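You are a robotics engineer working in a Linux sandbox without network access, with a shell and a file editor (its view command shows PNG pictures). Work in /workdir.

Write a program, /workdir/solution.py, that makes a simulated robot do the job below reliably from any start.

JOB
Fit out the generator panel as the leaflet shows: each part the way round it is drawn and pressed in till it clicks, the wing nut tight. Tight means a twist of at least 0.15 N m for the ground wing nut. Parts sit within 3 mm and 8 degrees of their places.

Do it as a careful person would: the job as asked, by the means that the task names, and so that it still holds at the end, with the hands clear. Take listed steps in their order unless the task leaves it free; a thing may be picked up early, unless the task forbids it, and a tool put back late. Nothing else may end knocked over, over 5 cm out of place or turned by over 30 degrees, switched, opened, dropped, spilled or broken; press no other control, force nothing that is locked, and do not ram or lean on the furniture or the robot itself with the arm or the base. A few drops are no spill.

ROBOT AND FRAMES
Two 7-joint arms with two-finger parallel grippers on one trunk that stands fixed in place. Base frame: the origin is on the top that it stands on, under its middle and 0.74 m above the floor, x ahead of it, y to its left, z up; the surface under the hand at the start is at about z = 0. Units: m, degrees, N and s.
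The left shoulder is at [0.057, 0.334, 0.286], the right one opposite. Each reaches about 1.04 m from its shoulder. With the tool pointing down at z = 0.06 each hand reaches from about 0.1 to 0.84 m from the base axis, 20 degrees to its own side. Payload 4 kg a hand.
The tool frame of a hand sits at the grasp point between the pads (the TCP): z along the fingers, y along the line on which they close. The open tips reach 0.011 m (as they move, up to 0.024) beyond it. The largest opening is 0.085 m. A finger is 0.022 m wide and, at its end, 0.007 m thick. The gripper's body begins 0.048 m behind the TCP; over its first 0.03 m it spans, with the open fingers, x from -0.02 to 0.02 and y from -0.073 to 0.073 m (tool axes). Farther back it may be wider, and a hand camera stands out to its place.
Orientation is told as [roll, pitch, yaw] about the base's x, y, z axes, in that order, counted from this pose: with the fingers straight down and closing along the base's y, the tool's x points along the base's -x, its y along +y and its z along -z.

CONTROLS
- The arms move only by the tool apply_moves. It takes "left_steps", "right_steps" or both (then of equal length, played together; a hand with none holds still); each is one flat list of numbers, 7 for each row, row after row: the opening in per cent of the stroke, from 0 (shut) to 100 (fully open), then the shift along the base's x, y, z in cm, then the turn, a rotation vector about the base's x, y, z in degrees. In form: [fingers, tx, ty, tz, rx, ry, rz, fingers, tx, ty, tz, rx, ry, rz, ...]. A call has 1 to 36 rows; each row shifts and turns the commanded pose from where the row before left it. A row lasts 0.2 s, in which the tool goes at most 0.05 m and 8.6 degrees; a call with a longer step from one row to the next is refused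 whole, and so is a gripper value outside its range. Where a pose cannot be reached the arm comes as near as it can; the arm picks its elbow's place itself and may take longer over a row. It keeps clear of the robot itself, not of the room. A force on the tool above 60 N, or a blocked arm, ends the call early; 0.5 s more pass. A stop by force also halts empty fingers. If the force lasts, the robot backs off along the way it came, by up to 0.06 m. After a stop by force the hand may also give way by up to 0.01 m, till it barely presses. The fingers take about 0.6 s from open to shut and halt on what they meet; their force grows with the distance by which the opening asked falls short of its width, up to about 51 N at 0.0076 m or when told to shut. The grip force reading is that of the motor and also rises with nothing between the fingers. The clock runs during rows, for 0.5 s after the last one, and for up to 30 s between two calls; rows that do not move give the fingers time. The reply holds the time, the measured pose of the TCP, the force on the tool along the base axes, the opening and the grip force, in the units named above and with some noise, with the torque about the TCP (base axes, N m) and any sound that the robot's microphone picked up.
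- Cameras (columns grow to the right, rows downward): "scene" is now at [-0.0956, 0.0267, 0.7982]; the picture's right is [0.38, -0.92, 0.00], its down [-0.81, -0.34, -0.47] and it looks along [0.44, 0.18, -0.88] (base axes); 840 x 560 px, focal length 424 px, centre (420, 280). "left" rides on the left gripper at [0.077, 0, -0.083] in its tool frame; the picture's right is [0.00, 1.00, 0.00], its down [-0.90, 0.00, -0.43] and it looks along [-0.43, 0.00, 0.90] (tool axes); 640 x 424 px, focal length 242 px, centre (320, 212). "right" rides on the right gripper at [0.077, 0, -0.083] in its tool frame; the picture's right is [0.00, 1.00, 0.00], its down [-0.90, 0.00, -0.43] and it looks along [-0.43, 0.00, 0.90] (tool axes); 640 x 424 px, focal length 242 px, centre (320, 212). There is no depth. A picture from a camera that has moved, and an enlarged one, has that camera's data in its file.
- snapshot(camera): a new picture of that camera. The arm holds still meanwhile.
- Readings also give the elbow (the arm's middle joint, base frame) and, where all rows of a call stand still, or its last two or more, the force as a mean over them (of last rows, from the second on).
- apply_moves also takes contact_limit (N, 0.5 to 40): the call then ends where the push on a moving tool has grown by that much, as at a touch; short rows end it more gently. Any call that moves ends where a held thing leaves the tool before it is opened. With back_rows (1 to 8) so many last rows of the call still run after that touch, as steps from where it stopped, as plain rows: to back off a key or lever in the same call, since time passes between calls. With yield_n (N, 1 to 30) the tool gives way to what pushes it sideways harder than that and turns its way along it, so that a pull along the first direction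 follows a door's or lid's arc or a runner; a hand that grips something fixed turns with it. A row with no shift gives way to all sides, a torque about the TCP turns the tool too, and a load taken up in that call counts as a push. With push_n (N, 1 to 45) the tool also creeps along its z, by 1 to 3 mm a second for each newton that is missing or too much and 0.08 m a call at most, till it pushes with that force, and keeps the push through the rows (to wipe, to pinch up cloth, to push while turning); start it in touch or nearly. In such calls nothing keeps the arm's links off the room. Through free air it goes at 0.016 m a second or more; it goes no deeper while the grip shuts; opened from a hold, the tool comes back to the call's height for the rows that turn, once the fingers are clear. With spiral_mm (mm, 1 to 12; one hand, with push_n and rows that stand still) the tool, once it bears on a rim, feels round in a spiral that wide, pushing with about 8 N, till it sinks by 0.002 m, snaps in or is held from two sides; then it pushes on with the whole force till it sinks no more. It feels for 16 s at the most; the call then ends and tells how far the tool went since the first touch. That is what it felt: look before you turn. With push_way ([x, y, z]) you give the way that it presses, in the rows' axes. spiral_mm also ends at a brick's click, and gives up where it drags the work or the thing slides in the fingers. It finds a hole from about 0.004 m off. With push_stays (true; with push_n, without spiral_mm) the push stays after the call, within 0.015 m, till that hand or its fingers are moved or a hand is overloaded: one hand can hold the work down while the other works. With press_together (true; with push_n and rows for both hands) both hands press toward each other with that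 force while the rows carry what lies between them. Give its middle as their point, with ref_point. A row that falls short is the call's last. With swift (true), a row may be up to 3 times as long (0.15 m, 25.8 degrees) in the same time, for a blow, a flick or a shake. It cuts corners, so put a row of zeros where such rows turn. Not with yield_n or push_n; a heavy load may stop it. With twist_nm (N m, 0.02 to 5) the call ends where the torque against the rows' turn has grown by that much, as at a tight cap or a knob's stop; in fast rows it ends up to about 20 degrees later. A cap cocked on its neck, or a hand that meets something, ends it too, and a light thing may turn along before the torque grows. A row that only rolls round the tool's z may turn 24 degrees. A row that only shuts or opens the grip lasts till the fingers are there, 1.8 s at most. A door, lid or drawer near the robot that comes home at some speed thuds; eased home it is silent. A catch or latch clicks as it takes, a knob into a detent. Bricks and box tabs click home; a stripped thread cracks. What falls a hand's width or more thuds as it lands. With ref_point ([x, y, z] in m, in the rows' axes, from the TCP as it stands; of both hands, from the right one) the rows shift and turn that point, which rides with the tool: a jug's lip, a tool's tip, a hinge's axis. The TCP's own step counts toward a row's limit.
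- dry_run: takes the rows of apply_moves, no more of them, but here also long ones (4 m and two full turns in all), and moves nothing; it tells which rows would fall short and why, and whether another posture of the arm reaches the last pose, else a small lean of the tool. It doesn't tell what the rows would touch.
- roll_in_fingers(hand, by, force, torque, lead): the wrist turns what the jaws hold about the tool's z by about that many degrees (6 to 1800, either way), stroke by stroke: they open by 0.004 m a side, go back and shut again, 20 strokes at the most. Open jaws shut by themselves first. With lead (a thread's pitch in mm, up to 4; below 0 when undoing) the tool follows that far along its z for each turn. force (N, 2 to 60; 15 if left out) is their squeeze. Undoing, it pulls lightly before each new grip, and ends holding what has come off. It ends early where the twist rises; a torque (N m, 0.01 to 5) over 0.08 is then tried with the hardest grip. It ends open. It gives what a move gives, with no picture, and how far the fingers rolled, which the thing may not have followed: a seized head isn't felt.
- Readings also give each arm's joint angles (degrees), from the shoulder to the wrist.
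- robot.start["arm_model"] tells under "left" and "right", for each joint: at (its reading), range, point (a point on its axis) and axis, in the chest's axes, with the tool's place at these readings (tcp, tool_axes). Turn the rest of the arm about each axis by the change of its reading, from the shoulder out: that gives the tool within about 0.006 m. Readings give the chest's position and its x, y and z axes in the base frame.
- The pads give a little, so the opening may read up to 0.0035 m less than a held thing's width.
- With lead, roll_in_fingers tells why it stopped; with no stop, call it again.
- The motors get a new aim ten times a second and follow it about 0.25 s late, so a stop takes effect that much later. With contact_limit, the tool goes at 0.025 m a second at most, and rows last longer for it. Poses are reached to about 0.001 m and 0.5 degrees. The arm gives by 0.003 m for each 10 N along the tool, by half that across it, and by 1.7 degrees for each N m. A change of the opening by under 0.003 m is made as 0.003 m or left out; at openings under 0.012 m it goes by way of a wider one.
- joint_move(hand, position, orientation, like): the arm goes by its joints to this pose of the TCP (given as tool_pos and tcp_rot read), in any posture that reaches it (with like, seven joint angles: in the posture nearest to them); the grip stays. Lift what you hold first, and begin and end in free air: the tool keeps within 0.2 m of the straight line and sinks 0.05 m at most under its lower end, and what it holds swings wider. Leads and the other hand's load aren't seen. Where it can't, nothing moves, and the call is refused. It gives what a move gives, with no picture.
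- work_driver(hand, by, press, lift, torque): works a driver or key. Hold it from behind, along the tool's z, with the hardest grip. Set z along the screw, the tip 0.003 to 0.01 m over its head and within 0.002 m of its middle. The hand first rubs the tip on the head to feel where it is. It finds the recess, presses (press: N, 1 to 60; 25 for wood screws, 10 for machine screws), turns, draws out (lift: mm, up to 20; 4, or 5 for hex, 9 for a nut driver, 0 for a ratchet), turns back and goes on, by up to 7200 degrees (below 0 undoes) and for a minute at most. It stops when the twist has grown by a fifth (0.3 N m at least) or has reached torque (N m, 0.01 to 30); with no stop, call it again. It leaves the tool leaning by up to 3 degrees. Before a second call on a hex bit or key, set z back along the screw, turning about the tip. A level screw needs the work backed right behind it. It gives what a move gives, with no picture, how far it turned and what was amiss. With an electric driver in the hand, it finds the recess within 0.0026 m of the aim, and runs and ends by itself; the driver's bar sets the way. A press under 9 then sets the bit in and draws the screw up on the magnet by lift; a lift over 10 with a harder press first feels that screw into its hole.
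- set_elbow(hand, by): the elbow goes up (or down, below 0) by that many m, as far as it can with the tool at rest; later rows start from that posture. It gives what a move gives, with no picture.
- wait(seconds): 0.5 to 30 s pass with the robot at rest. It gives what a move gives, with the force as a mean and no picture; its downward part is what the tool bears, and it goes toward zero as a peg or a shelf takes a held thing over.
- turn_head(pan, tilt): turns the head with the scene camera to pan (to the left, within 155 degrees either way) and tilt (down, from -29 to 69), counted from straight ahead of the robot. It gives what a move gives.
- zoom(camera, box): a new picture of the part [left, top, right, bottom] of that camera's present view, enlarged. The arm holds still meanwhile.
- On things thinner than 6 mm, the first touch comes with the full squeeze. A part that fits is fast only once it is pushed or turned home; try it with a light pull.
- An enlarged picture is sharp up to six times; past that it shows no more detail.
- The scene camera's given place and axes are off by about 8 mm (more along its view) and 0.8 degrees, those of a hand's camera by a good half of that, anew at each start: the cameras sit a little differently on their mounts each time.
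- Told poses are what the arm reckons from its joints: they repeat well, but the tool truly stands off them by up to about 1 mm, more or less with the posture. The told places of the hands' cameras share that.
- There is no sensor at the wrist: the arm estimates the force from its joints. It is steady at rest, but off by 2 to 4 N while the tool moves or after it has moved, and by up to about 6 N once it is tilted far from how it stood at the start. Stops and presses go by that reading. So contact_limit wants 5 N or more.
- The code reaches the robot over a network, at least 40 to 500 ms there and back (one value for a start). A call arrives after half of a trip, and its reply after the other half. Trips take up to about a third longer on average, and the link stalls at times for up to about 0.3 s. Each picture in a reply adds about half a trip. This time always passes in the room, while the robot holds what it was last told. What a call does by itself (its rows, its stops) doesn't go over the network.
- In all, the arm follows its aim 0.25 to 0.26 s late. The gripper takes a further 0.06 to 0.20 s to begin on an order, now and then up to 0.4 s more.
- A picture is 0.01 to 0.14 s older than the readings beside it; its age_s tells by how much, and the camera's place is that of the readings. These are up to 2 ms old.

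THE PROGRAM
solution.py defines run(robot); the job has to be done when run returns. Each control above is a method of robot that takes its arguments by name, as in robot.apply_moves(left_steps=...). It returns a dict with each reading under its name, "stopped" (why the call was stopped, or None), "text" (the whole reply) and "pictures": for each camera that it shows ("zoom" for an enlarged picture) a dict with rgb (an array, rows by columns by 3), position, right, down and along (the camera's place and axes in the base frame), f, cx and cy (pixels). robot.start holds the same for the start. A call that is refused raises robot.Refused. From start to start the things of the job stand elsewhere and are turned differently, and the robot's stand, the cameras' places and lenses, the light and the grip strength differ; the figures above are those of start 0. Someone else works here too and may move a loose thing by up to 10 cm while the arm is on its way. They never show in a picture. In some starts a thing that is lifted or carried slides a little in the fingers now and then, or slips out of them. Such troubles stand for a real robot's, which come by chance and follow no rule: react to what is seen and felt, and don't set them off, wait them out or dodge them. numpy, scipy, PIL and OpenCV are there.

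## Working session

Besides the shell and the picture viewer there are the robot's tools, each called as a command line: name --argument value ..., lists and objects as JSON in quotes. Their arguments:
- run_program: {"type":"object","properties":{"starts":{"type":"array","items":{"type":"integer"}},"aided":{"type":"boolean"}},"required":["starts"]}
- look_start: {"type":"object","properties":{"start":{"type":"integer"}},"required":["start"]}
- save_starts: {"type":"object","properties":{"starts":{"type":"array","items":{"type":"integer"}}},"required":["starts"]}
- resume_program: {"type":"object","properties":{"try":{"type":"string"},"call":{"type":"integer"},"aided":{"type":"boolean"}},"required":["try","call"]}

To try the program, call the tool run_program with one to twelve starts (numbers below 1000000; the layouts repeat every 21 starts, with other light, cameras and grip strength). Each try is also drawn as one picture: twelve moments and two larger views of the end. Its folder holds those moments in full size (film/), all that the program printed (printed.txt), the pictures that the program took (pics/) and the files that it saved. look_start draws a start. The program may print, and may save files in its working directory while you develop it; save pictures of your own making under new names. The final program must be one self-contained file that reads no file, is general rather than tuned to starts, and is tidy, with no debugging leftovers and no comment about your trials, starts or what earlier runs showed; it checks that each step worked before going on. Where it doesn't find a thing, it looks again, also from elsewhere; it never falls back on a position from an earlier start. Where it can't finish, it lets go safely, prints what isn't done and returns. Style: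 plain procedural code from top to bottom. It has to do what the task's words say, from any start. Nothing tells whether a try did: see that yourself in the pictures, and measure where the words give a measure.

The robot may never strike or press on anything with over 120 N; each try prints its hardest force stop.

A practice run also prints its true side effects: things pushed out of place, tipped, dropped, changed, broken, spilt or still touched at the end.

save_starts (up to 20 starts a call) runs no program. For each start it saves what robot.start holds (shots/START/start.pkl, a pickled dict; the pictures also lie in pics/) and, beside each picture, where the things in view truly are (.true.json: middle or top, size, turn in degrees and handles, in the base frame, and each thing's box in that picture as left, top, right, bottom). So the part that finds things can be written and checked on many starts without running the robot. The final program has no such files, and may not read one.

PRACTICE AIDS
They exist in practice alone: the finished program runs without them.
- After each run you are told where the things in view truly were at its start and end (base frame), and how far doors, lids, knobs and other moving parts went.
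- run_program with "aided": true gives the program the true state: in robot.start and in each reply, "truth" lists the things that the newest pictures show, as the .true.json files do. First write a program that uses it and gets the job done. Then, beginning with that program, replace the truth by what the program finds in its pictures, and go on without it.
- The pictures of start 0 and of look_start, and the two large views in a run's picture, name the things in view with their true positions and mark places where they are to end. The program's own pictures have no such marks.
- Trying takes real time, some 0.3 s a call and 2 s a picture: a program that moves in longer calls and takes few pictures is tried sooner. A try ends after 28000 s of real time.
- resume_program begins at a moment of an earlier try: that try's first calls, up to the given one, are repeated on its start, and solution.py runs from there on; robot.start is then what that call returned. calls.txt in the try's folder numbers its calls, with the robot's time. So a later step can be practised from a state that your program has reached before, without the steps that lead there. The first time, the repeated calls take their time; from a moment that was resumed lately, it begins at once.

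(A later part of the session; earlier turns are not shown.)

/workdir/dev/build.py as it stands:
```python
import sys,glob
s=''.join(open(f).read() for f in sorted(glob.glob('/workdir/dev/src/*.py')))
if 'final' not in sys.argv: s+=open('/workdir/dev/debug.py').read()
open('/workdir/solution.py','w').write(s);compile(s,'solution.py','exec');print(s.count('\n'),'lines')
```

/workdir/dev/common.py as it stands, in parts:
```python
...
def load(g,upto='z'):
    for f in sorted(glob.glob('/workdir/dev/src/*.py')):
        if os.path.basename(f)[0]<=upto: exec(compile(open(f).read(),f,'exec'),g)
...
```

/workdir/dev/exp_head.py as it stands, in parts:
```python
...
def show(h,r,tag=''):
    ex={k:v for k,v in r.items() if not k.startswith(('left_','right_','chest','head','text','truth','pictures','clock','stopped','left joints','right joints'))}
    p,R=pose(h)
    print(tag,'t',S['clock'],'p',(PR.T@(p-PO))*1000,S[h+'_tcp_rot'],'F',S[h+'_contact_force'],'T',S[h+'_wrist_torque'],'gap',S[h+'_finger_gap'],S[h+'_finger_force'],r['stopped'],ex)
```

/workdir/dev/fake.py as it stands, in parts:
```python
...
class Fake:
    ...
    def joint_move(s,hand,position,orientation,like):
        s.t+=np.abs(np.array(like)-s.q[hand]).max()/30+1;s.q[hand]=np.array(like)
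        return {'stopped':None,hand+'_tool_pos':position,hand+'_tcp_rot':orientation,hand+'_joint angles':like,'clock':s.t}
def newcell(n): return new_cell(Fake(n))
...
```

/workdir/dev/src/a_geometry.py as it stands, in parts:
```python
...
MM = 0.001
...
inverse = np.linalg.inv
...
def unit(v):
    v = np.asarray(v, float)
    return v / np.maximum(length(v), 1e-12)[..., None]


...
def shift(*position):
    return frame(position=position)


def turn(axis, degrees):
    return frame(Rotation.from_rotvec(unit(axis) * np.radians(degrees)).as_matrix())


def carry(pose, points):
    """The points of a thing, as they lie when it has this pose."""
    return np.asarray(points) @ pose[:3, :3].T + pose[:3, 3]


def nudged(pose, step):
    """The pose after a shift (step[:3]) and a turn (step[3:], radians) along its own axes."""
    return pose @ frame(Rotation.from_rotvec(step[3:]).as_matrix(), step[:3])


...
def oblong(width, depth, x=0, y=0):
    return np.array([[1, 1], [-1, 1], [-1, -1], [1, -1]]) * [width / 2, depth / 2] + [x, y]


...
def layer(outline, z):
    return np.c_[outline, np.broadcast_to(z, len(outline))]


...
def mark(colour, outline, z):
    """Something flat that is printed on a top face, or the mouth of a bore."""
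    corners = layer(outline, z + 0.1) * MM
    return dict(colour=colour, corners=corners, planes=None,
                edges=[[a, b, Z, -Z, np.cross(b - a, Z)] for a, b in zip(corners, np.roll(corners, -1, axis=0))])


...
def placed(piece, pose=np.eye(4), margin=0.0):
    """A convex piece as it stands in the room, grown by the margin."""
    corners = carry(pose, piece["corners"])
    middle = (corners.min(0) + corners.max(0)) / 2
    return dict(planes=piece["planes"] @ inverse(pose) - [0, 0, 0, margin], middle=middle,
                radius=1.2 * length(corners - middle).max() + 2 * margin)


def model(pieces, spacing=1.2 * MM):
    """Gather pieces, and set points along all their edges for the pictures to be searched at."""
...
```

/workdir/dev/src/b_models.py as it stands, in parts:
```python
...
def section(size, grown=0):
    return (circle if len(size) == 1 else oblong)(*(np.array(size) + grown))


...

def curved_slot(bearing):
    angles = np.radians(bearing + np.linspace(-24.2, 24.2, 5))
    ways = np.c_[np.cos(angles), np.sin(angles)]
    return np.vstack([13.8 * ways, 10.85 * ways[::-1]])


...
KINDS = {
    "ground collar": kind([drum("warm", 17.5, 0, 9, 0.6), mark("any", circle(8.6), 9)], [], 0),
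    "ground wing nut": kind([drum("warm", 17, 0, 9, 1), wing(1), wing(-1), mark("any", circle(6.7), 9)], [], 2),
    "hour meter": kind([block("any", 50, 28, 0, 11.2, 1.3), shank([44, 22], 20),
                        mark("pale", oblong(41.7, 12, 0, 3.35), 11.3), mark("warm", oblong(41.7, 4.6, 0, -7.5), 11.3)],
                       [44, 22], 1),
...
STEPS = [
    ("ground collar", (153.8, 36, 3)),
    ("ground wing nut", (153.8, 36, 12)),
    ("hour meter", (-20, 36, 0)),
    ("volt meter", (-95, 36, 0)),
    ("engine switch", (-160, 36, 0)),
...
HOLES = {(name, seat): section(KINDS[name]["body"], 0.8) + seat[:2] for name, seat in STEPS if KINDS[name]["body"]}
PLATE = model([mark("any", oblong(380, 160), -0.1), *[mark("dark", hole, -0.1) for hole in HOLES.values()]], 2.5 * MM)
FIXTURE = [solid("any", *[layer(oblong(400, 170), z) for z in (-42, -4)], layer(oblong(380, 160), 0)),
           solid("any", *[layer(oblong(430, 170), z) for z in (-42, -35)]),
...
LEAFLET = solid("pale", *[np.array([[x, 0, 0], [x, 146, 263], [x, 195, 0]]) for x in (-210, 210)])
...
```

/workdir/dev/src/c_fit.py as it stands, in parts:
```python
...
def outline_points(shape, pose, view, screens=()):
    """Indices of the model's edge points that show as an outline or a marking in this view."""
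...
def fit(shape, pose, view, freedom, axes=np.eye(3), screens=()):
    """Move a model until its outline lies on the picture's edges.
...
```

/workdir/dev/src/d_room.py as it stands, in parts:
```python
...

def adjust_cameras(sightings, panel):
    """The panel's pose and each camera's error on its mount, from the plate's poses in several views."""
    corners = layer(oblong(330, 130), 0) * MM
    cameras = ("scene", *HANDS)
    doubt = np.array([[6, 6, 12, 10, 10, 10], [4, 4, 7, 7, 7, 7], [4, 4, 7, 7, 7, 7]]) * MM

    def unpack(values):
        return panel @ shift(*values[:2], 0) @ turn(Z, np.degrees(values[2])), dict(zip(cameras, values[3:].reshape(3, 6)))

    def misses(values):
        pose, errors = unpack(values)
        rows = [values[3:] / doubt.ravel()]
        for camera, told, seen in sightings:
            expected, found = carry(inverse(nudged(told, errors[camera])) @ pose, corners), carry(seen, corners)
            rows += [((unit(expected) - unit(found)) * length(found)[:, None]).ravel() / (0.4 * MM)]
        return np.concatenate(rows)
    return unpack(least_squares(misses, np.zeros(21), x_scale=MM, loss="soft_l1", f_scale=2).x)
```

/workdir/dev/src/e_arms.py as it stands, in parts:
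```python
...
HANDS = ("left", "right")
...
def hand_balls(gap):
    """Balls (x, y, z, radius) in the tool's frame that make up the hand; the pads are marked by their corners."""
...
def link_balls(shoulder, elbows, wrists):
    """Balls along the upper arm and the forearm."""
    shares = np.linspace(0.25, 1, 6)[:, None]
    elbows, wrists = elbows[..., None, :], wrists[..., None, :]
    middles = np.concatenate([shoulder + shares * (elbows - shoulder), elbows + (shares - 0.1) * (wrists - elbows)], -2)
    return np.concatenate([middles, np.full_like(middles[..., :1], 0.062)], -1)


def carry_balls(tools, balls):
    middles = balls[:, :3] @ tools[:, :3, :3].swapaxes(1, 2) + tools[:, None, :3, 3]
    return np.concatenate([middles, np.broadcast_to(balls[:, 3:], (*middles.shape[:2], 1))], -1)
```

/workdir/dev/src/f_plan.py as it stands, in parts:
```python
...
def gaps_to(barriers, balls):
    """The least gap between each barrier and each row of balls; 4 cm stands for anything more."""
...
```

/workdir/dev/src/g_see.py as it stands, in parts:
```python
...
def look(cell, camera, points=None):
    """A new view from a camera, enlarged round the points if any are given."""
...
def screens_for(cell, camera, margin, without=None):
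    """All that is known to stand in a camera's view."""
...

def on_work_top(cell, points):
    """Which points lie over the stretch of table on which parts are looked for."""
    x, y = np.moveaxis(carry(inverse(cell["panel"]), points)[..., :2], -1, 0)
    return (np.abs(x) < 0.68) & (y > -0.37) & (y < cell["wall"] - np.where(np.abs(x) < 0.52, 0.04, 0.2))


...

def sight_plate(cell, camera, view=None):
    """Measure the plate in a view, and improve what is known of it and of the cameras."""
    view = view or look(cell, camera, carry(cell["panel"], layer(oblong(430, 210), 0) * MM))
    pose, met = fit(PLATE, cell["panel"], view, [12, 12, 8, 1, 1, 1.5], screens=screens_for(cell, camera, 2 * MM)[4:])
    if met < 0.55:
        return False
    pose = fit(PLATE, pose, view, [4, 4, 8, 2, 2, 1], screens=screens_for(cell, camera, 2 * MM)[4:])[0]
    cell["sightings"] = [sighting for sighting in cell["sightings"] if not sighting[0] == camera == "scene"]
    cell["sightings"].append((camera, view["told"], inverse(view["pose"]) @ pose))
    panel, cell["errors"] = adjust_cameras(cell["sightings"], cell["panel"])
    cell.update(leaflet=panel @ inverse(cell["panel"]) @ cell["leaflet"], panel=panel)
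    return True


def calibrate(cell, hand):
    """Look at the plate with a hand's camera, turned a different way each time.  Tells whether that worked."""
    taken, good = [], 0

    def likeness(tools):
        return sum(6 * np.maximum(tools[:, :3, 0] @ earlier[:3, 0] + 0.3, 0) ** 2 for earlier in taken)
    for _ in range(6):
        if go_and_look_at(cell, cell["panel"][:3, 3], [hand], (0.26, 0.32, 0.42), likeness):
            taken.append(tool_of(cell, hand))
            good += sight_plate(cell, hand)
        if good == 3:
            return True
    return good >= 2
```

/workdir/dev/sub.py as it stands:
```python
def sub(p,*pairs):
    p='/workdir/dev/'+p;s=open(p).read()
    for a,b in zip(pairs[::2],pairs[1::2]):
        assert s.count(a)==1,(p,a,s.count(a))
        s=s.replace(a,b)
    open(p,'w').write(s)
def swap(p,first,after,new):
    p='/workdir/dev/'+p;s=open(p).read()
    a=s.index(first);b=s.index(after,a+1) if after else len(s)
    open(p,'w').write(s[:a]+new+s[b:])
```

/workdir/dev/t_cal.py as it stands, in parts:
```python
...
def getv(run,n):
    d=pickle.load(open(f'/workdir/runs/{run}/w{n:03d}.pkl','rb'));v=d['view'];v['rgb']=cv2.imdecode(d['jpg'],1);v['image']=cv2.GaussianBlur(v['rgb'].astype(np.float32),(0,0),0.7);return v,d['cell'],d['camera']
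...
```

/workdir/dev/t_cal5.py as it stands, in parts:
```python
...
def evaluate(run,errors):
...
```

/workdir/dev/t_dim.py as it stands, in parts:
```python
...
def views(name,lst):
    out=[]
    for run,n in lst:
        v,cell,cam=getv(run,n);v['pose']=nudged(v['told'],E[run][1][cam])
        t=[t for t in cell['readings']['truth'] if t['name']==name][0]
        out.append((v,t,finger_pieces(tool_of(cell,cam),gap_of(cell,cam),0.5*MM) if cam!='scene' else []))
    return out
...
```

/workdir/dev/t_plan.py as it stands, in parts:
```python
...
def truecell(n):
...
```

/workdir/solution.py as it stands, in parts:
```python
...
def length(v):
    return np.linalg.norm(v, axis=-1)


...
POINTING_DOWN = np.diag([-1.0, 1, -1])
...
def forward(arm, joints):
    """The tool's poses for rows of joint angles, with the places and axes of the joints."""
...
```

```bash
cd /workdir/dev; cat > exp6.py <<'E'

def run(robot):
    import pickle
    start=pickle.load(open('/workdir/shots/1/start.pkl','rb')) if False else None
    R=dict(robot.start);print({k:v for k,v in R.items() if 'joint' in k or 'pos' in k}, 'arm_model' in R)
    arms={h:{k:np.array(v) for k,v in a.items()} for h,a in ARMS.items()}
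    def go(hand,q,tag=''):
        q=np.array(q,float);tool=forward(arms[hand],q[None])[0][0];q0=np.array(R[hand+'_joint angles'])
        track=forward(arms[hand],np.linspace(q0,q,40))[0][:,:3,3];dev=length(track-np.linspace(track[0],track[-1],40)).max();sink=track[[0,-1],2].min()-track[:,2].min()
        try:
            r=robot.joint_move(hand=hand,position=tool[:3,3].tolist(),orientation=Rotation.from_matrix(tool[:3,:3]@POINTING_DOWN).as_euler('xyz',degrees=True).tolist(),like=q.tolist());R.update(r)
            print(tag,hand,q0.round(),'->',q.round(),'dev %.2f sink %.2f OK'%(dev,sink),np.round(R[hand+'_joint angles']),R['clock'],r['stopped']);return True
        except robot.Refused as e: print(tag,hand,q0.round(),'->',q.round(),'dev %.2f sink %.2f REFUSED'%(dev,sink),e);return False
    home=np.array(R['right_joint angles']);goal=np.array([33,44,-14,80,-7,74,-42.])
    for share in (1,0.75,0.5,0.3):
        if go('right',home+share*(goal-home),'share %s'%share): go('right',home,'back');break
    for k in range(7):
        q=home.copy();q[k]=goal[k]
        if k!=1 and go('right',q,'only %d'%k): go('right',home,'back')
    go('left',[-60,0,0,80,0,100,0] if False else np.array(R['left_joint angles'])+[0,-25,0,0,0,0,0],'left away')
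    go('right',goal,'again')
E
python3 - <<'E'
import sys;sys.path.insert(0,'/workdir/dev')
from fake import *
c=newcell(1)
s=''.join(open(f).read() for f in sorted(glob.glob('/workdir/dev/src/*.py')))
open('/workdir/solution.py','w').write(s+'\nARMS='+repr({h:{k:np.asarray(v).tolist() for k,v in a.items()} for h,a in c['arms'].items()})+'\n'+open('/workdir/dev/exp6.py').read())
E
```

```text
(no output)
```

resume_program --try "runs/014_start1" --call 293

```text
start 1: the program ran to its end; ended at 687 s after 18 calls; force stops 0; side effects: gp switch is still touched; picture: runs/015_start1/film.png
truly, at the start (base frame, m): ground collar middle [0.707, -0.121, 0.005], turned -4.0 degrees; square outlet middle [0.246, 0.101, 0.017], turned -41.0 degrees; square outlet middle [0.269, -0.173, 0.017], turned -119.0 degrees; reset breaker middle [0.533, -0.171, 0.011], turned -116.0 degrees; reset breaker middle [0.717, -0.251, 0.011], turned 129.0 degrees; round outlet middle [0.837, 0.112, 0.019], turned 118.0 degrees; accessory port middle [0.928, 0.002, 0.017], turned 6.0 degrees; engine switch middle [0.427, 0.15, 0.014], turned -64.0 degrees; volt meter middle [0.05, -0.142, 0.018], turned 58.0 degrees; hour meter middle [0.192, -0.032, 0.016], turned 79.0 degrees; green pilot light middle [0.236, 0.181, 0.013], turned -20.0 degrees; orange pilot light middle [0.357, 0.106, 0.013], turned 132.0 degrees; dust cap middle [0.698, 0.145, 0.009], turned 173.0 degrees; ground wing nut middle [0.599, 0.123, 0.009], turned 107.0 degrees; generator panel leaflet middle [0.537, 0.301, 0.133], turned 0.0 degrees
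truly, at the end (base frame, m): square outlet middle [0.246, 0.101, 0.017], turned -41.0 degrees; square outlet middle [0.269, -0.173, 0.017], turned -119.0 degrees; reset breaker middle [0.533, -0.171, 0.011], turned -116.0 degrees; reset breaker middle [0.717, -0.251, 0.011], turned 129.0 degrees; round outlet middle [0.837, 0.112, 0.019], turned 118.0 degrees; accessory port middle [0.928, 0.002, 0.017], turned 6.0 degrees; engine switch middle [0.713, 0.214, 0.455], turned -87.0 degrees; volt meter middle [0.405, 0.031, 0.036], turned 0.0 degrees; hour meter middle [0.48, 0.031, 0.038], turned 0.0 degrees; green pilot light middle [0.236, 0.181, 0.013], turned -20.0 degrees; orange pilot light middle [0.357, 0.106, 0.013], turned 132.0 degrees; dust cap middle [0.698, 0.145, 0.009], turned 173.0 degrees; ground wing nut middle [0.655, 0.031, 0.063], turned 176.0 degrees; generator panel leaflet middle [0.537, 0.301, 0.133], turned 0.0 degrees
ED it found no way there; nothing moved
share 0.3 right [ 29.  35. -26.  76. -65. -20. -34.] -> [ 30.  38. -23.  77. -47.   8. -37.] dev 0.02 sink 0.00 OK [ 30.  38. -23.  77. -45.   8. -39.] 661.3 None
back right [ 30.  38. -23.  77. -45.   8. -39.] -> [ 29.  35. -26.  76. -65. -20. -34.] dev 0.02 sink 0.00 OK [ 29.  35. -26.  76. -66. -20. -33.] 663.9 None
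only 0 right [ 29.  35. -26.  76. -66. -20. -33.] -> [ 33.  35. -26.  76. -65. -20. -34.] dev 0.00 sink 0.00 OK [ 32.  35. -27.  76. -64. -21. -34.] 665.2 None
back right [ 32.  35. -27.  76. -64. -21. -34.] -> [ 29.  35. -26.  76. -65. -20. -34.] dev 0.00 sink 0.00 OK [ 29.  35. -25.  76. -66. -20. -34.] 666.5 None
only 2 right [ 29.  35. -25.  76. -66. -20. -34.] -> [ 29.  35. -14.  76. -65. -20. -34.] dev 0.00 sink 0.00 OK [ 28.  35. -15.  76. -65. -21. -34.] 668.4 None
back right [ 28.  35. -15.  76. -65. -21. -34.] -> [ 29.  35. -26.  76. -65. -20. -34.] dev 0.00 sink 0.00 OK [ 29.  35. -26.  76. -64. -20. -35.] 670.1 None
only 3 right [ 29.  35. -26.  76. -64. -20. -35.] -> [ 29.  35. -26.  80. -65. -20. -34.] dev 0.00 sink 0.00 OK [ 29.  35. -25.  80. -65. -20. -35.] 671.5 None
back right [ 29.  35. -25.  80. -65. -20. -35.] -> [ 29.  35. -26.  76. -65. -20. -34.] dev 0.00 sink 0.00 OK [ 30.  35. -25.  76. -66. -19. -34.] 672.8 None
only 4 right [ 30.  35. -25.  76. -66. -19. -34.] -> [ 29.  35. -26.  76.  -7. -20. -34.] dev 0.01 sink 0.00 OK [ 28.  35. -27.  76.  -7. -21. -34.] 676.8 None
back right [ 28.  35. -27.  76.  -7. -21. -34.] -> [ 29.  35. -26.  76. -65. -20. -34.] dev 0.01 sink 0.00 OK [ 29.  35. -26.  76. -65. -20. -34.] 680.9 None
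only 5 right [ 29.  35. -26.  76. -65. -20. -34.] -> [ 29.  35. -26.  76. -65.  74. -34.] dev 0.10 sink 0.03 REFUSED it found no way there; nothing moved
only 6 right [ 29.  35. -26.  76. -65. -20. -34.] -> [ 29.  35. -26.  76. -65. -20. -42.] dev 0.00 sink 0.00 OK [ 29.  35. -25.  76. -65. -20. -42.] 682.8 None
back right [ 29.  35. -25.  76. -65. -20. -42.] -> [ 29.  35. -26.  76. -65. -20. -34.] dev 0.00 sink 0.00 OK [ 29.  35. -26.  76. -65. -20. -34.] 684.3 None
left away left [ 17.  -0.   7.  80.   0. 100.   0.] -> [ 17. -25.   7.  80.   0. 100.   0.] dev 0.01 sink 0.00 OK [ 16. -24.   6.  80.  -0. 100.   1.] 686.6 stopped (left hand): the arm was blocked; the commanded pose is now the measured one
again right [ 29.  35. -26.  76. -65. -20. -34.] -> [ 33.  44. -14.  80.  -7.  74. -42.] dev 0.15 sink 0.00 REFUSED it found no way there; nothing moved
```

```bash
cd /workdir; head -6 runs/015_start1/printed.txt | cut -c1-400; python3 dev/build.py
```

```text
{'left_tool_pos': [0.3646, 0.2747, 0.4517], 'left_joint angles': [16.7, -0.1, 6.7, 80.1, 0.0, 100.1, 0.2], 'right_tool_pos': [0.6834, 0.2037, 0.4651], 'right_joint angles': [28.8, 35.1, -26.2, 76.3, -64.8, -20.4, -34.4], 'chest position': [0.0, 0.0001, 0.286]} True
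share 1 right [ 29.  35. -26.  76. -65. -20. -34.] -> [ 33.  44. -14.  80.  -7.  74. -42.] dev 0.15 sink 0.00 REFUSED it found no way there; nothing moved
share 0.75 right [ 29.  35. -26.  76. -65. -20. -34.] -> [ 32.  42. -17.  79. -21.  50. -40.] dev 0.09 sink 0.00 REFUSED it found no way there; nothing moved
share 0.5 right [ 29.  35. -26.  76. -65. -20. -34.] -> [ 31.  40. -20.  78. -36.  27. -38.] dev 0.04 sink 0.00 REFUSED it found no way there; nothing moved
share 0.3 right [ 29.  35. -26.  76. -65. -20. -34.] -> [ 30.  38. -23.  77. -47.   8. -37.] dev 0.02 sink 0.00 OK [ 30.  38. -23.  77. -45.   8. -39.] 661.3 None
back right [ 30.  38. -23.  77. -45.   8. -39.] -> [ 29.  35. -26.  76. -65. -20. -34.] dev 0.02 sink 0.00 OK [ 29.  35. -26.  76. -66. -20. -33.] 663.9 None
1696 lines
```

```bash
cd /workdir/dev; cat > t_x.py <<'E'
from t_plan import *
c=truecell(1);A=c['arms'];ql=np.array([16.7, -0.1, 6.7, 80.1, 0.0, 100.1, 0.2]);home=np.array([28.8, 35.1, -26.2, 76.3, -64.8, -20.4, -34.4]);goal=np.array([33,44,-14,80,-7,74,-42.])
def balls(h,q):
    t,p,_=forward(A[h],q[None]);return np.vstack([carry_balls(t,hand_balls(0.04))[0],link_balls(A[h]['shoulder'],p[:,3],p[:,5])[0]]),t[0],p[0]
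L,tl,pl=balls('left',ql);print(tl[:3,3],pl[3],pl[5])
for tag,g in (('share',goal),('only5',np.r_[home[:5],74,home[6]])):
  for s in (0,0.15,0.3,0.4,0.5,0.75,1):
    R,t,p=balls('right',home+s*(g-home));d=length(R[:,None,:3]-L[:,:3])-R[:,None,3]-L[:,3]
    print(tag,s,t[:3,3].round(2),'axis',t[:3,2].round(2),'wrist',p[5].round(2),'gap to left %.3f'%d.min(),'room',gaps_to([placed(LEAFLET,c['leaflet'])],(R+[0,0,0,-0.2])[None]*1+[0,0,0,0.2]).round(3).ravel())
E
python3 t_x.py
```

```text
[0.3647 0.2749 0.4519] [0.0615 0.3353 0.7068] [0.3653 0.275  0.7614]
share 0 [0.68 0.2  0.47] axis [ 0.8   0.56 -0.23] wrist [0.44 0.03 0.54] gap to left 0.119 room [0.04]
share 0.15 [0.64 0.25 0.42] axis [ 0.63  0.71 -0.31] wrist [0.44 0.03 0.52] gap to left 0.095 room [0.04]
share 0.3 [0.58 0.28 0.37] axis [ 0.43  0.79 -0.44] wrist [0.45 0.03 0.5 ] gap to left 0.103 room [0.04]
share 0.4 [0.54 0.28 0.32] axis [ 0.28  0.79 -0.54] wrist [0.46 0.03 0.49] gap to left 0.095 room [0.04]
share 0.5 [0.5  0.27 0.28] axis [ 0.14  0.75 -0.64] wrist [0.46 0.03 0.48] gap to left 0.094 room [0.04]
share 0.75 [0.41 0.18 0.18] axis [-0.18  0.47 -0.87] wrist [0.47 0.03 0.45] gap to left 0.149 room [0.04]
share 1 [0.35 0.03 0.14] axis [-0.4   0.   -0.92] wrist [0.48 0.03 0.42] gap to left 0.167 room [0.04]
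only5 0 [0.68 0.2  0.47] axis [ 0.8   0.56 -0.23] wrist [0.44 0.03 0.54] gap to left 0.119 room [0.04]
only5 0.15 [0.63 0.26 0.45] axis [ 0.63  0.72 -0.29] wrist [0.44 0.03 0.54] gap to left 0.076 room [0.04]
only5 0.3 [0.57 0.29 0.44] axis [ 0.42  0.85 -0.33] wrist [0.44 0.03 0.54] gap to left 0.038 room [0.04]
only5 0.4 [0.52 0.31 0.43] axis [ 0.26  0.9  -0.34] wrist [0.44 0.03 0.54] gap to left 0.023 room [0.04]
only5 0.5 [0.47 0.32 0.43] axis [ 0.1   0.93 -0.35] wrist [0.44 0.03 0.54] gap to left 0.024 room [0.04]
only5 0.75 [0.34 0.31 0.44] axis [-0.31  0.9  -0.32] wrist [0.44 0.03 0.54] gap to left -0.035 room [0.04]
only5 1 [0.23 0.25 0.46] axis [-0.66  0.71 -0.24] wrist [0.44 0.03 0.54] gap to left 0.013 room [0.04]
```

```bash
cd /workdir/dev; cp -r src ../tmp/src_v1; python3 - <<'E'
from sub import *
sub('src/b_models.py','''def curved_slot(''','''def near_rim(hole):
    """A hole's rim, to be looked for only on the side where the wall under it does not show."""
    piece = mark("dark", hole, -0.1)
    return dict(piece, edges=[[a, b, Z, -unit(outward) - 0.1 * Z, outward] for a, b, _, _, outward in piece["edges"]])


def curved_slot(''')
swap('src/b_models.py','\nHOLES = ','FIXTURE = ','''HOLES = [section(KINDS[name]["body"], 0.8) + seat[:2] for name, seat in STEPS if KINDS[name]["body"]]
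PLATE = model([mark("any", oblong(380, 160), -0.1), *[mark("dark", hole, -0.1) for hole in HOLES]], 2.5 * MM)
RIMS = model([near_rim(hole) for hole in HOLES])
''')
swap('src/d_room.py','def adjust_cameras',None,'''def adjust_cameras(sightings, panel):
    """The panel's pose and each camera's error on its mount, from where the plate's rims showed in several views.

    In each view the camera may also stand a little off, as an arm does from its readings."""
    cameras = ("scene", *HANDS)
    doubt = np.array([[6, 6, 12, 10, 10, 10], [3, 3, 5, 6, 6, 6], [3, 3, 5, 6, 6, 6]]) * MM

    def unpack(values):
        return panel @ shift(*values[:2], 0) @ turn(Z, np.degrees(values[2])), dict(zip(cameras, values[3:21].reshape(3, 6)))

    def misses(values):
        pose, errors = unpack(values)
        rows = [values[3:21] / doubt.ravel(), values[21:] / (0.4 * MM)]
        for (camera, told, points, rays), offset in zip(sightings, values[21:].reshape(-1, 3)):
            expected = unit(carry(inverse(shift(*offset) @ nudged(told, errors[camera])) @ pose, points))
            rows += [(expected - rays).ravel() / 0.001]
        return np.concatenate(rows)
    return unpack(least_squares(misses, np.zeros(21 + 3 * len(sightings)), x_scale=MM, loss="soft_l1", f_scale=2).x)
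''')
swap('src/g_see.py','def sight_plate','def calibrate','''def sight_plate(cell, camera, view=None):
    """Measure the plate in a view, and improve what is known of it and of the cameras."""
    view = view or look(cell, camera, carry(cell["panel"], layer(oblong(430, 210), 0) * MM))
    screens = screens_over_plate(cell, camera)
    starts = [fit(shape, cell["panel"], view, [12, 12, 8, 1, 1, 1.5], screens=screens)[0] for shape in (PLATE, RIMS)]
    pose, met = max([fit(RIMS, start, view, [2, 2, 4, 1.5, 1.5, 0.5], screens=screens) for start in starts],
                    key=lambda found: found[1])
    points = RIMS["points"][outline_points(RIMS, pose, view, screens)]
    if met < 0.7 or len(points) < 120:
        return False
    points = points[::len(points) // 12]
    cell["sightings"] = [sighting for sighting in cell["sightings"] if not sighting[0] == camera == "scene"]
    cell["sightings"].append((camera, view["told"], points, unit(carry(inverse(view["pose"]) @ pose, points))))
    panel, cell["errors"] = adjust_cameras(cell["sightings"], cell["panel"])
    cell.update(leaflet=panel @ inverse(cell["panel"]) @ cell["leaflet"], panel=panel)
    return True


''')
sub('src/g_see.py','''def on_work_top(''','''def screens_over_plate(cell, camera, without=None):
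    """The same for a look at the plate, which does not screen what is on it."""
    inside = [*carry(cell["panel"], [0, 0, -38 * MM]), 1]
    return [screen for screen in screens_for(cell, camera, 1.5 * MM, without) if (screen["planes"] @ inside).max() > 0]


def on_work_top(''')
E
cat > t_x.py <<'E'
from t_cal5 import evaluate,getv
from common import *
load(globals())
for run in sys.argv[1:]:
    S=[]
    for n in range(1,8):
        v,cell,cam=getv(run,n);cell['sightings']=S;ok=sight_plate(cell,cam,v);S=cell['sightings'];print(ok,end=' ')
    print((cell['panel'][:2,3]*1000).round(1),[(e*1000).round(1) for e in cell['errors'].values()]);print(evaluate(run,cell['errors']))
E
sed -i "s/HOLES.values()/HOLES/g" t_cal5.py; python3 t_x.py 014_start0 014_start1
```

```text
True True True True True True True [294.8 249.6] [array([-0.7, -1.9, 17.7, -0.6, -0.1, -3. ]), array([ -7.4,  -5.7,  -2.8,  -0.4, -10.3,   4.3]), array([-1.6, -3.9,  5.2, -4.2, -0.1,  0.7])]
left mean [-0.4  0.7] sd [1.1 0.7] right mean [0.5 1. ] sd [0.6 0.4]
True True True True True True True [499.5  -4. ] [array([  3.3,   3.6, -10.9,  -3.3,   4.7, -10.3]), array([-0. , -2.8,  9. ,  2.7, -7.1,  0.5]), array([-1.6, -5.1, -0.8,  1.5,  4.2,  5.6])]
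left mean [-0.5 -0.4] sd [0.5 0.5] right mean [-0.6 -0.5] sd [0.7 0.3]
```

```bash
cd /workdir; ls; wc -l dev/src/*.py dev/*.py; cat dev/build.py; cat dev/debug.py
```

```text
dev
pics
runs
shots
solution.py
start0
tmp
   143 dev/src/a_geometry.py
   121 dev/src/b_models.py
   156 dev/src/c_fit.py
    89 dev/src/d_room.py
   113 dev/src/e_arms.py
   255 dev/src/f_plan.py
   347 dev/src/g_see.py
   117 dev/src/h_grasp.py
   268 dev/src/i_work.py
    33 dev/src/z_run.py
    84 dev/ba_panel.py
     4 dev/build.py
    38 dev/cal0.py
    21 dev/common.py
    71 dev/debug.py
    64 dev/dims.py
    58 dev/dims2.py
    34 dev/exp1.py
    42 dev/exp2.py
    41 dev/exp3.py
    21 dev/exp4.py
    37 dev/exp5.py
    21 dev/exp6.py
     7 dev/exp_head.py
    23 dev/fake.py
    20 dev/kin_test.py
    11 dev/leaf.py
    97 dev/lib0.py
    14 dev/mont.py
    10 dev/sub.py
    13 dev/t3.py
    14 dev/t4.py
    21 dev/t5.py
    13 dev/t_cal.py
    22 dev/t_cal2.py
    24 dev/t_cal3.py
    12 dev/t_cal4.py
    51 dev/t_cal5.py
    38 dev/t_dim.py
    21 dev/t_fix.py
    15 dev/t_hand.py
    11 dev/t_held.py
    13 dev/t_leaf.py
    11 dev/t_mast.py
    22 dev/t_none.py
    44 dev/t_plan.py
    27 dev/t_rec.py
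    20 dev/t_rec2.py
    21 dev/t_room.py
    15 dev/t_true.py
     8 dev/t_x.py
     6 dev/vm.py
    14 dev/wv.py
  2816 total
import sys,glob
s=''.join(open(f).read() for f in sorted(glob.glob('/workdir/dev/src/*.py')))
if 'final' not in sys.argv: s+=open('/workdir/dev/debug.py').read()
open('/workdir/solution.py','w').write(s);compile(s,'solution.py','exec');print(s.count('\n'),'lines')


# ======== dev-only wrapper
import pickle as _pk, time as _tm, traceback as _tb
np.set_printoptions(precision=3,suppress=True,linewidth=200)
_C={'n':0,'t0':_tm.time()}
def _say(*a): print('[%6.1f]'%_C['cell']['readings']['clock'],*a,flush=True)
def _wrap(name,after=None,before=None):
    f=globals()[name]
    def g(*a,**k):
        if a and isinstance(a[0],dict) and 'robot' in a[0]: _C['cell']=a[0]
        if before: before(*a,**k)
        t=_tm.process_time();r=f(*a,**k);_C[name]=_C.get(name,0)+_tm.process_time()-t
        try: after and after(r,*a,**k)
        except Exception as e: print('debug error',name,repr(e))
        return r
    globals()[name]=g
def _state(cell): return {k:({a:b for a,b in v.items() if a not in('pictures','arm_model')} if k=='readings' else {c:dict(w,image=np.zeros(w['image'].shape[:2]+(0,))) for c,w in v.items()} if k=='wide' else v) for k,v in cell.items() if k!='robot'}
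def _look(v,cell,camera,points=None):
    _C['n']+=1
    p=cell['readings']['pictures'];p=p.get('zoom') if points is not None else p[camera]
    _pk.dump(dict(view={k:x for k,x in v.items() if k!='image'},jpg=cv2.imencode('.png',np.asarray(p['rgb']))[1],camera=camera,points=points,cell=_state(cell)),open('w%03d.pkl'%_C['n'],'wb'))
def _yaw(T): return round(float(np.degrees(np.arctan2(T[1,0],T[0,0]))),1)
def _desc(name,T):
    m=carry(T,KINDS[name]['middle']);s='%s at %s yaw %s lean %.0f'%(name,(m*1000).round(1),_yaw(T),lean_of(T[:3,2]))
    tr=[t for t in _C['cell']['readings'].get('truth',[]) or [] if isinstance(t,dict) and 'centre' in t]
    if tr:
        t=min(tr,key=lambda t:length(np.array(t['centre'])-m));s+=' | true %s d %s yaw %s tilt %s'%(t['name'],((m-t['centre'])*1000).round(1),t['yaw'],t['tilt'])
    return s
def _ask(r,cell,control,**k):
    _C['calls']=_C.get('calls',0)+1
    if r.get('stopped') or r.get('heard'): _say('   !',control,str(r.get('stopped'))[:130],r.get('heard'))
_wrap('look',_look);_wrap('ask',_ask)
_wrap('find_work',lambda r,cell:_say('find_work',r,cell['panel'][:3,3],_yaw(cell['panel']),cell.get('wall')))
_wrap('sight_plate',lambda r,cell,camera,view=None:_say('sight w%03d'%_C['n'],camera,r,(cell['panel'][:2,3]*1000).round(1),_yaw(cell['panel']),(cell['errors'][camera]*1000).round(1)))
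_wrap('recognise',lambda r,view,place,*a,**k:_say('recognise w%03d'%_C['n'],(place*1000).round(),_desc(*r) if r else None))
_wrap('swing',lambda r,cell,hand,goal:_say('   swing',hand,r,goal.round(),'dq',np.abs(joints_of(cell,hand)-goal).max().round()))
_wrap('find_route',lambda r,*a:(r is None or len(r)>1) and _say('   route',None if r is None else len(r)))
_wrap('search',lambda r,cell,names,near:_say('search',r,missing_names(cell)))
_wrap('way_costs');_wrap('fit')
def _rel(T,U):
    D=inverse(U)@T;return '%s %s'%((D[:3,3]*1000).round(1),Rotation.from_matrix(D[:3,:3]).as_rotvec(degrees=True).round(1))
def _f(cell,hand): return 'F %s gap %.1f'%(np.round(cell['readings'][hand+'_contact_force'],1),gap_of(cell,hand)*1000)
_wrap('do_step',lambda r,cell,step:_say('STEP DONE' if r else 'STEP FAILED',step[0]),lambda cell,step:_say('=== STEP',step,'call',_C.get('calls')))
_wrap('plan_step',lambda r,cell,step,*a:_say('plan',None if r is None else '%s cost %.1f direct %s pitch %.0f'%(r['hand'],r['cost'],r['direct'],lean_of(-r['grasp'][:3,2]))))
_wrap('pick_up',lambda r,cell,plan:_say('pick_up',r,_f(cell,plan['hand']),'width %.1f'%(plan['width']*1000)))
_wrap('measure_in_hand',lambda r,cell,part,view:_say('in hand w%03d'%_C['n'],r,_rel(part['in_hand'],inverse(part['grasp'])),_desc(part['name'],part['pose'])))
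_wrap('aim',lambda r,cell,part,goal:_say('aim',_rel(r,goal)))
_wrap('press',lambda r,cell,hand,force,rows,**k:_say('   press',force,k,'z %.1f -> %.1f'%(r[2,3]*1000,tool_of(cell,hand)[2,3]*1000),(r[:2,3]*1000).round(1),_f(cell,hand),cell['heard']))
_wrap('set_in',lambda r,cell,part,step,seat:_say('set_in',r,_rel(held_pose(cell,part),seat)))
_wrap('clicks_home',lambda r,cell,hand:_say('clicks_home',r))
_wrap('press_with_fingertips',lambda r,cell,part:_say('fingertips',r))
_wrap('sits_right',lambda r,cell,part:_say('sits_right w%03d'%_C['n'],r,_desc(part['name'],part['pose'])))
_wrap('twist_of',lambda r,cell,hand:_say('   twist %.3f'%r))
_wrap('tighten',lambda r,cell,part,seat:_say('tighten',r))
_wrap('set_down',lambda r,cell,part,goals:_say('set_down',r,_desc(part['name'],part['pose'])))
_wrap('put_aside',lambda r,*a:_say('put_aside'))
_wrap('forget',lambda r,cell,part:None)
_wrap('bring',lambda r,*a:r is None and _say('bring FAILED'))
#MORE
_run=run
def run(robot):
    for n in ('joint_move','apply_moves'):
        def h(f=getattr(robot,n),n=n,**k):
            try: return f(**k)
            except robot.Refused as e: _say('   REFUSED',n,e);raise
        try: setattr(robot,n,h)
        except Exception as e: print('nowrap',e)
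    try: _run(robot)
    except Exception: _tb.print_exc(file=__import__('sys').stdout)
    _say('END real %.0f'%(_tm.time()-_C['t0']),{k:round(v) for k,v in _C.items() if isinstance(v,float) and k!='t0'})
```

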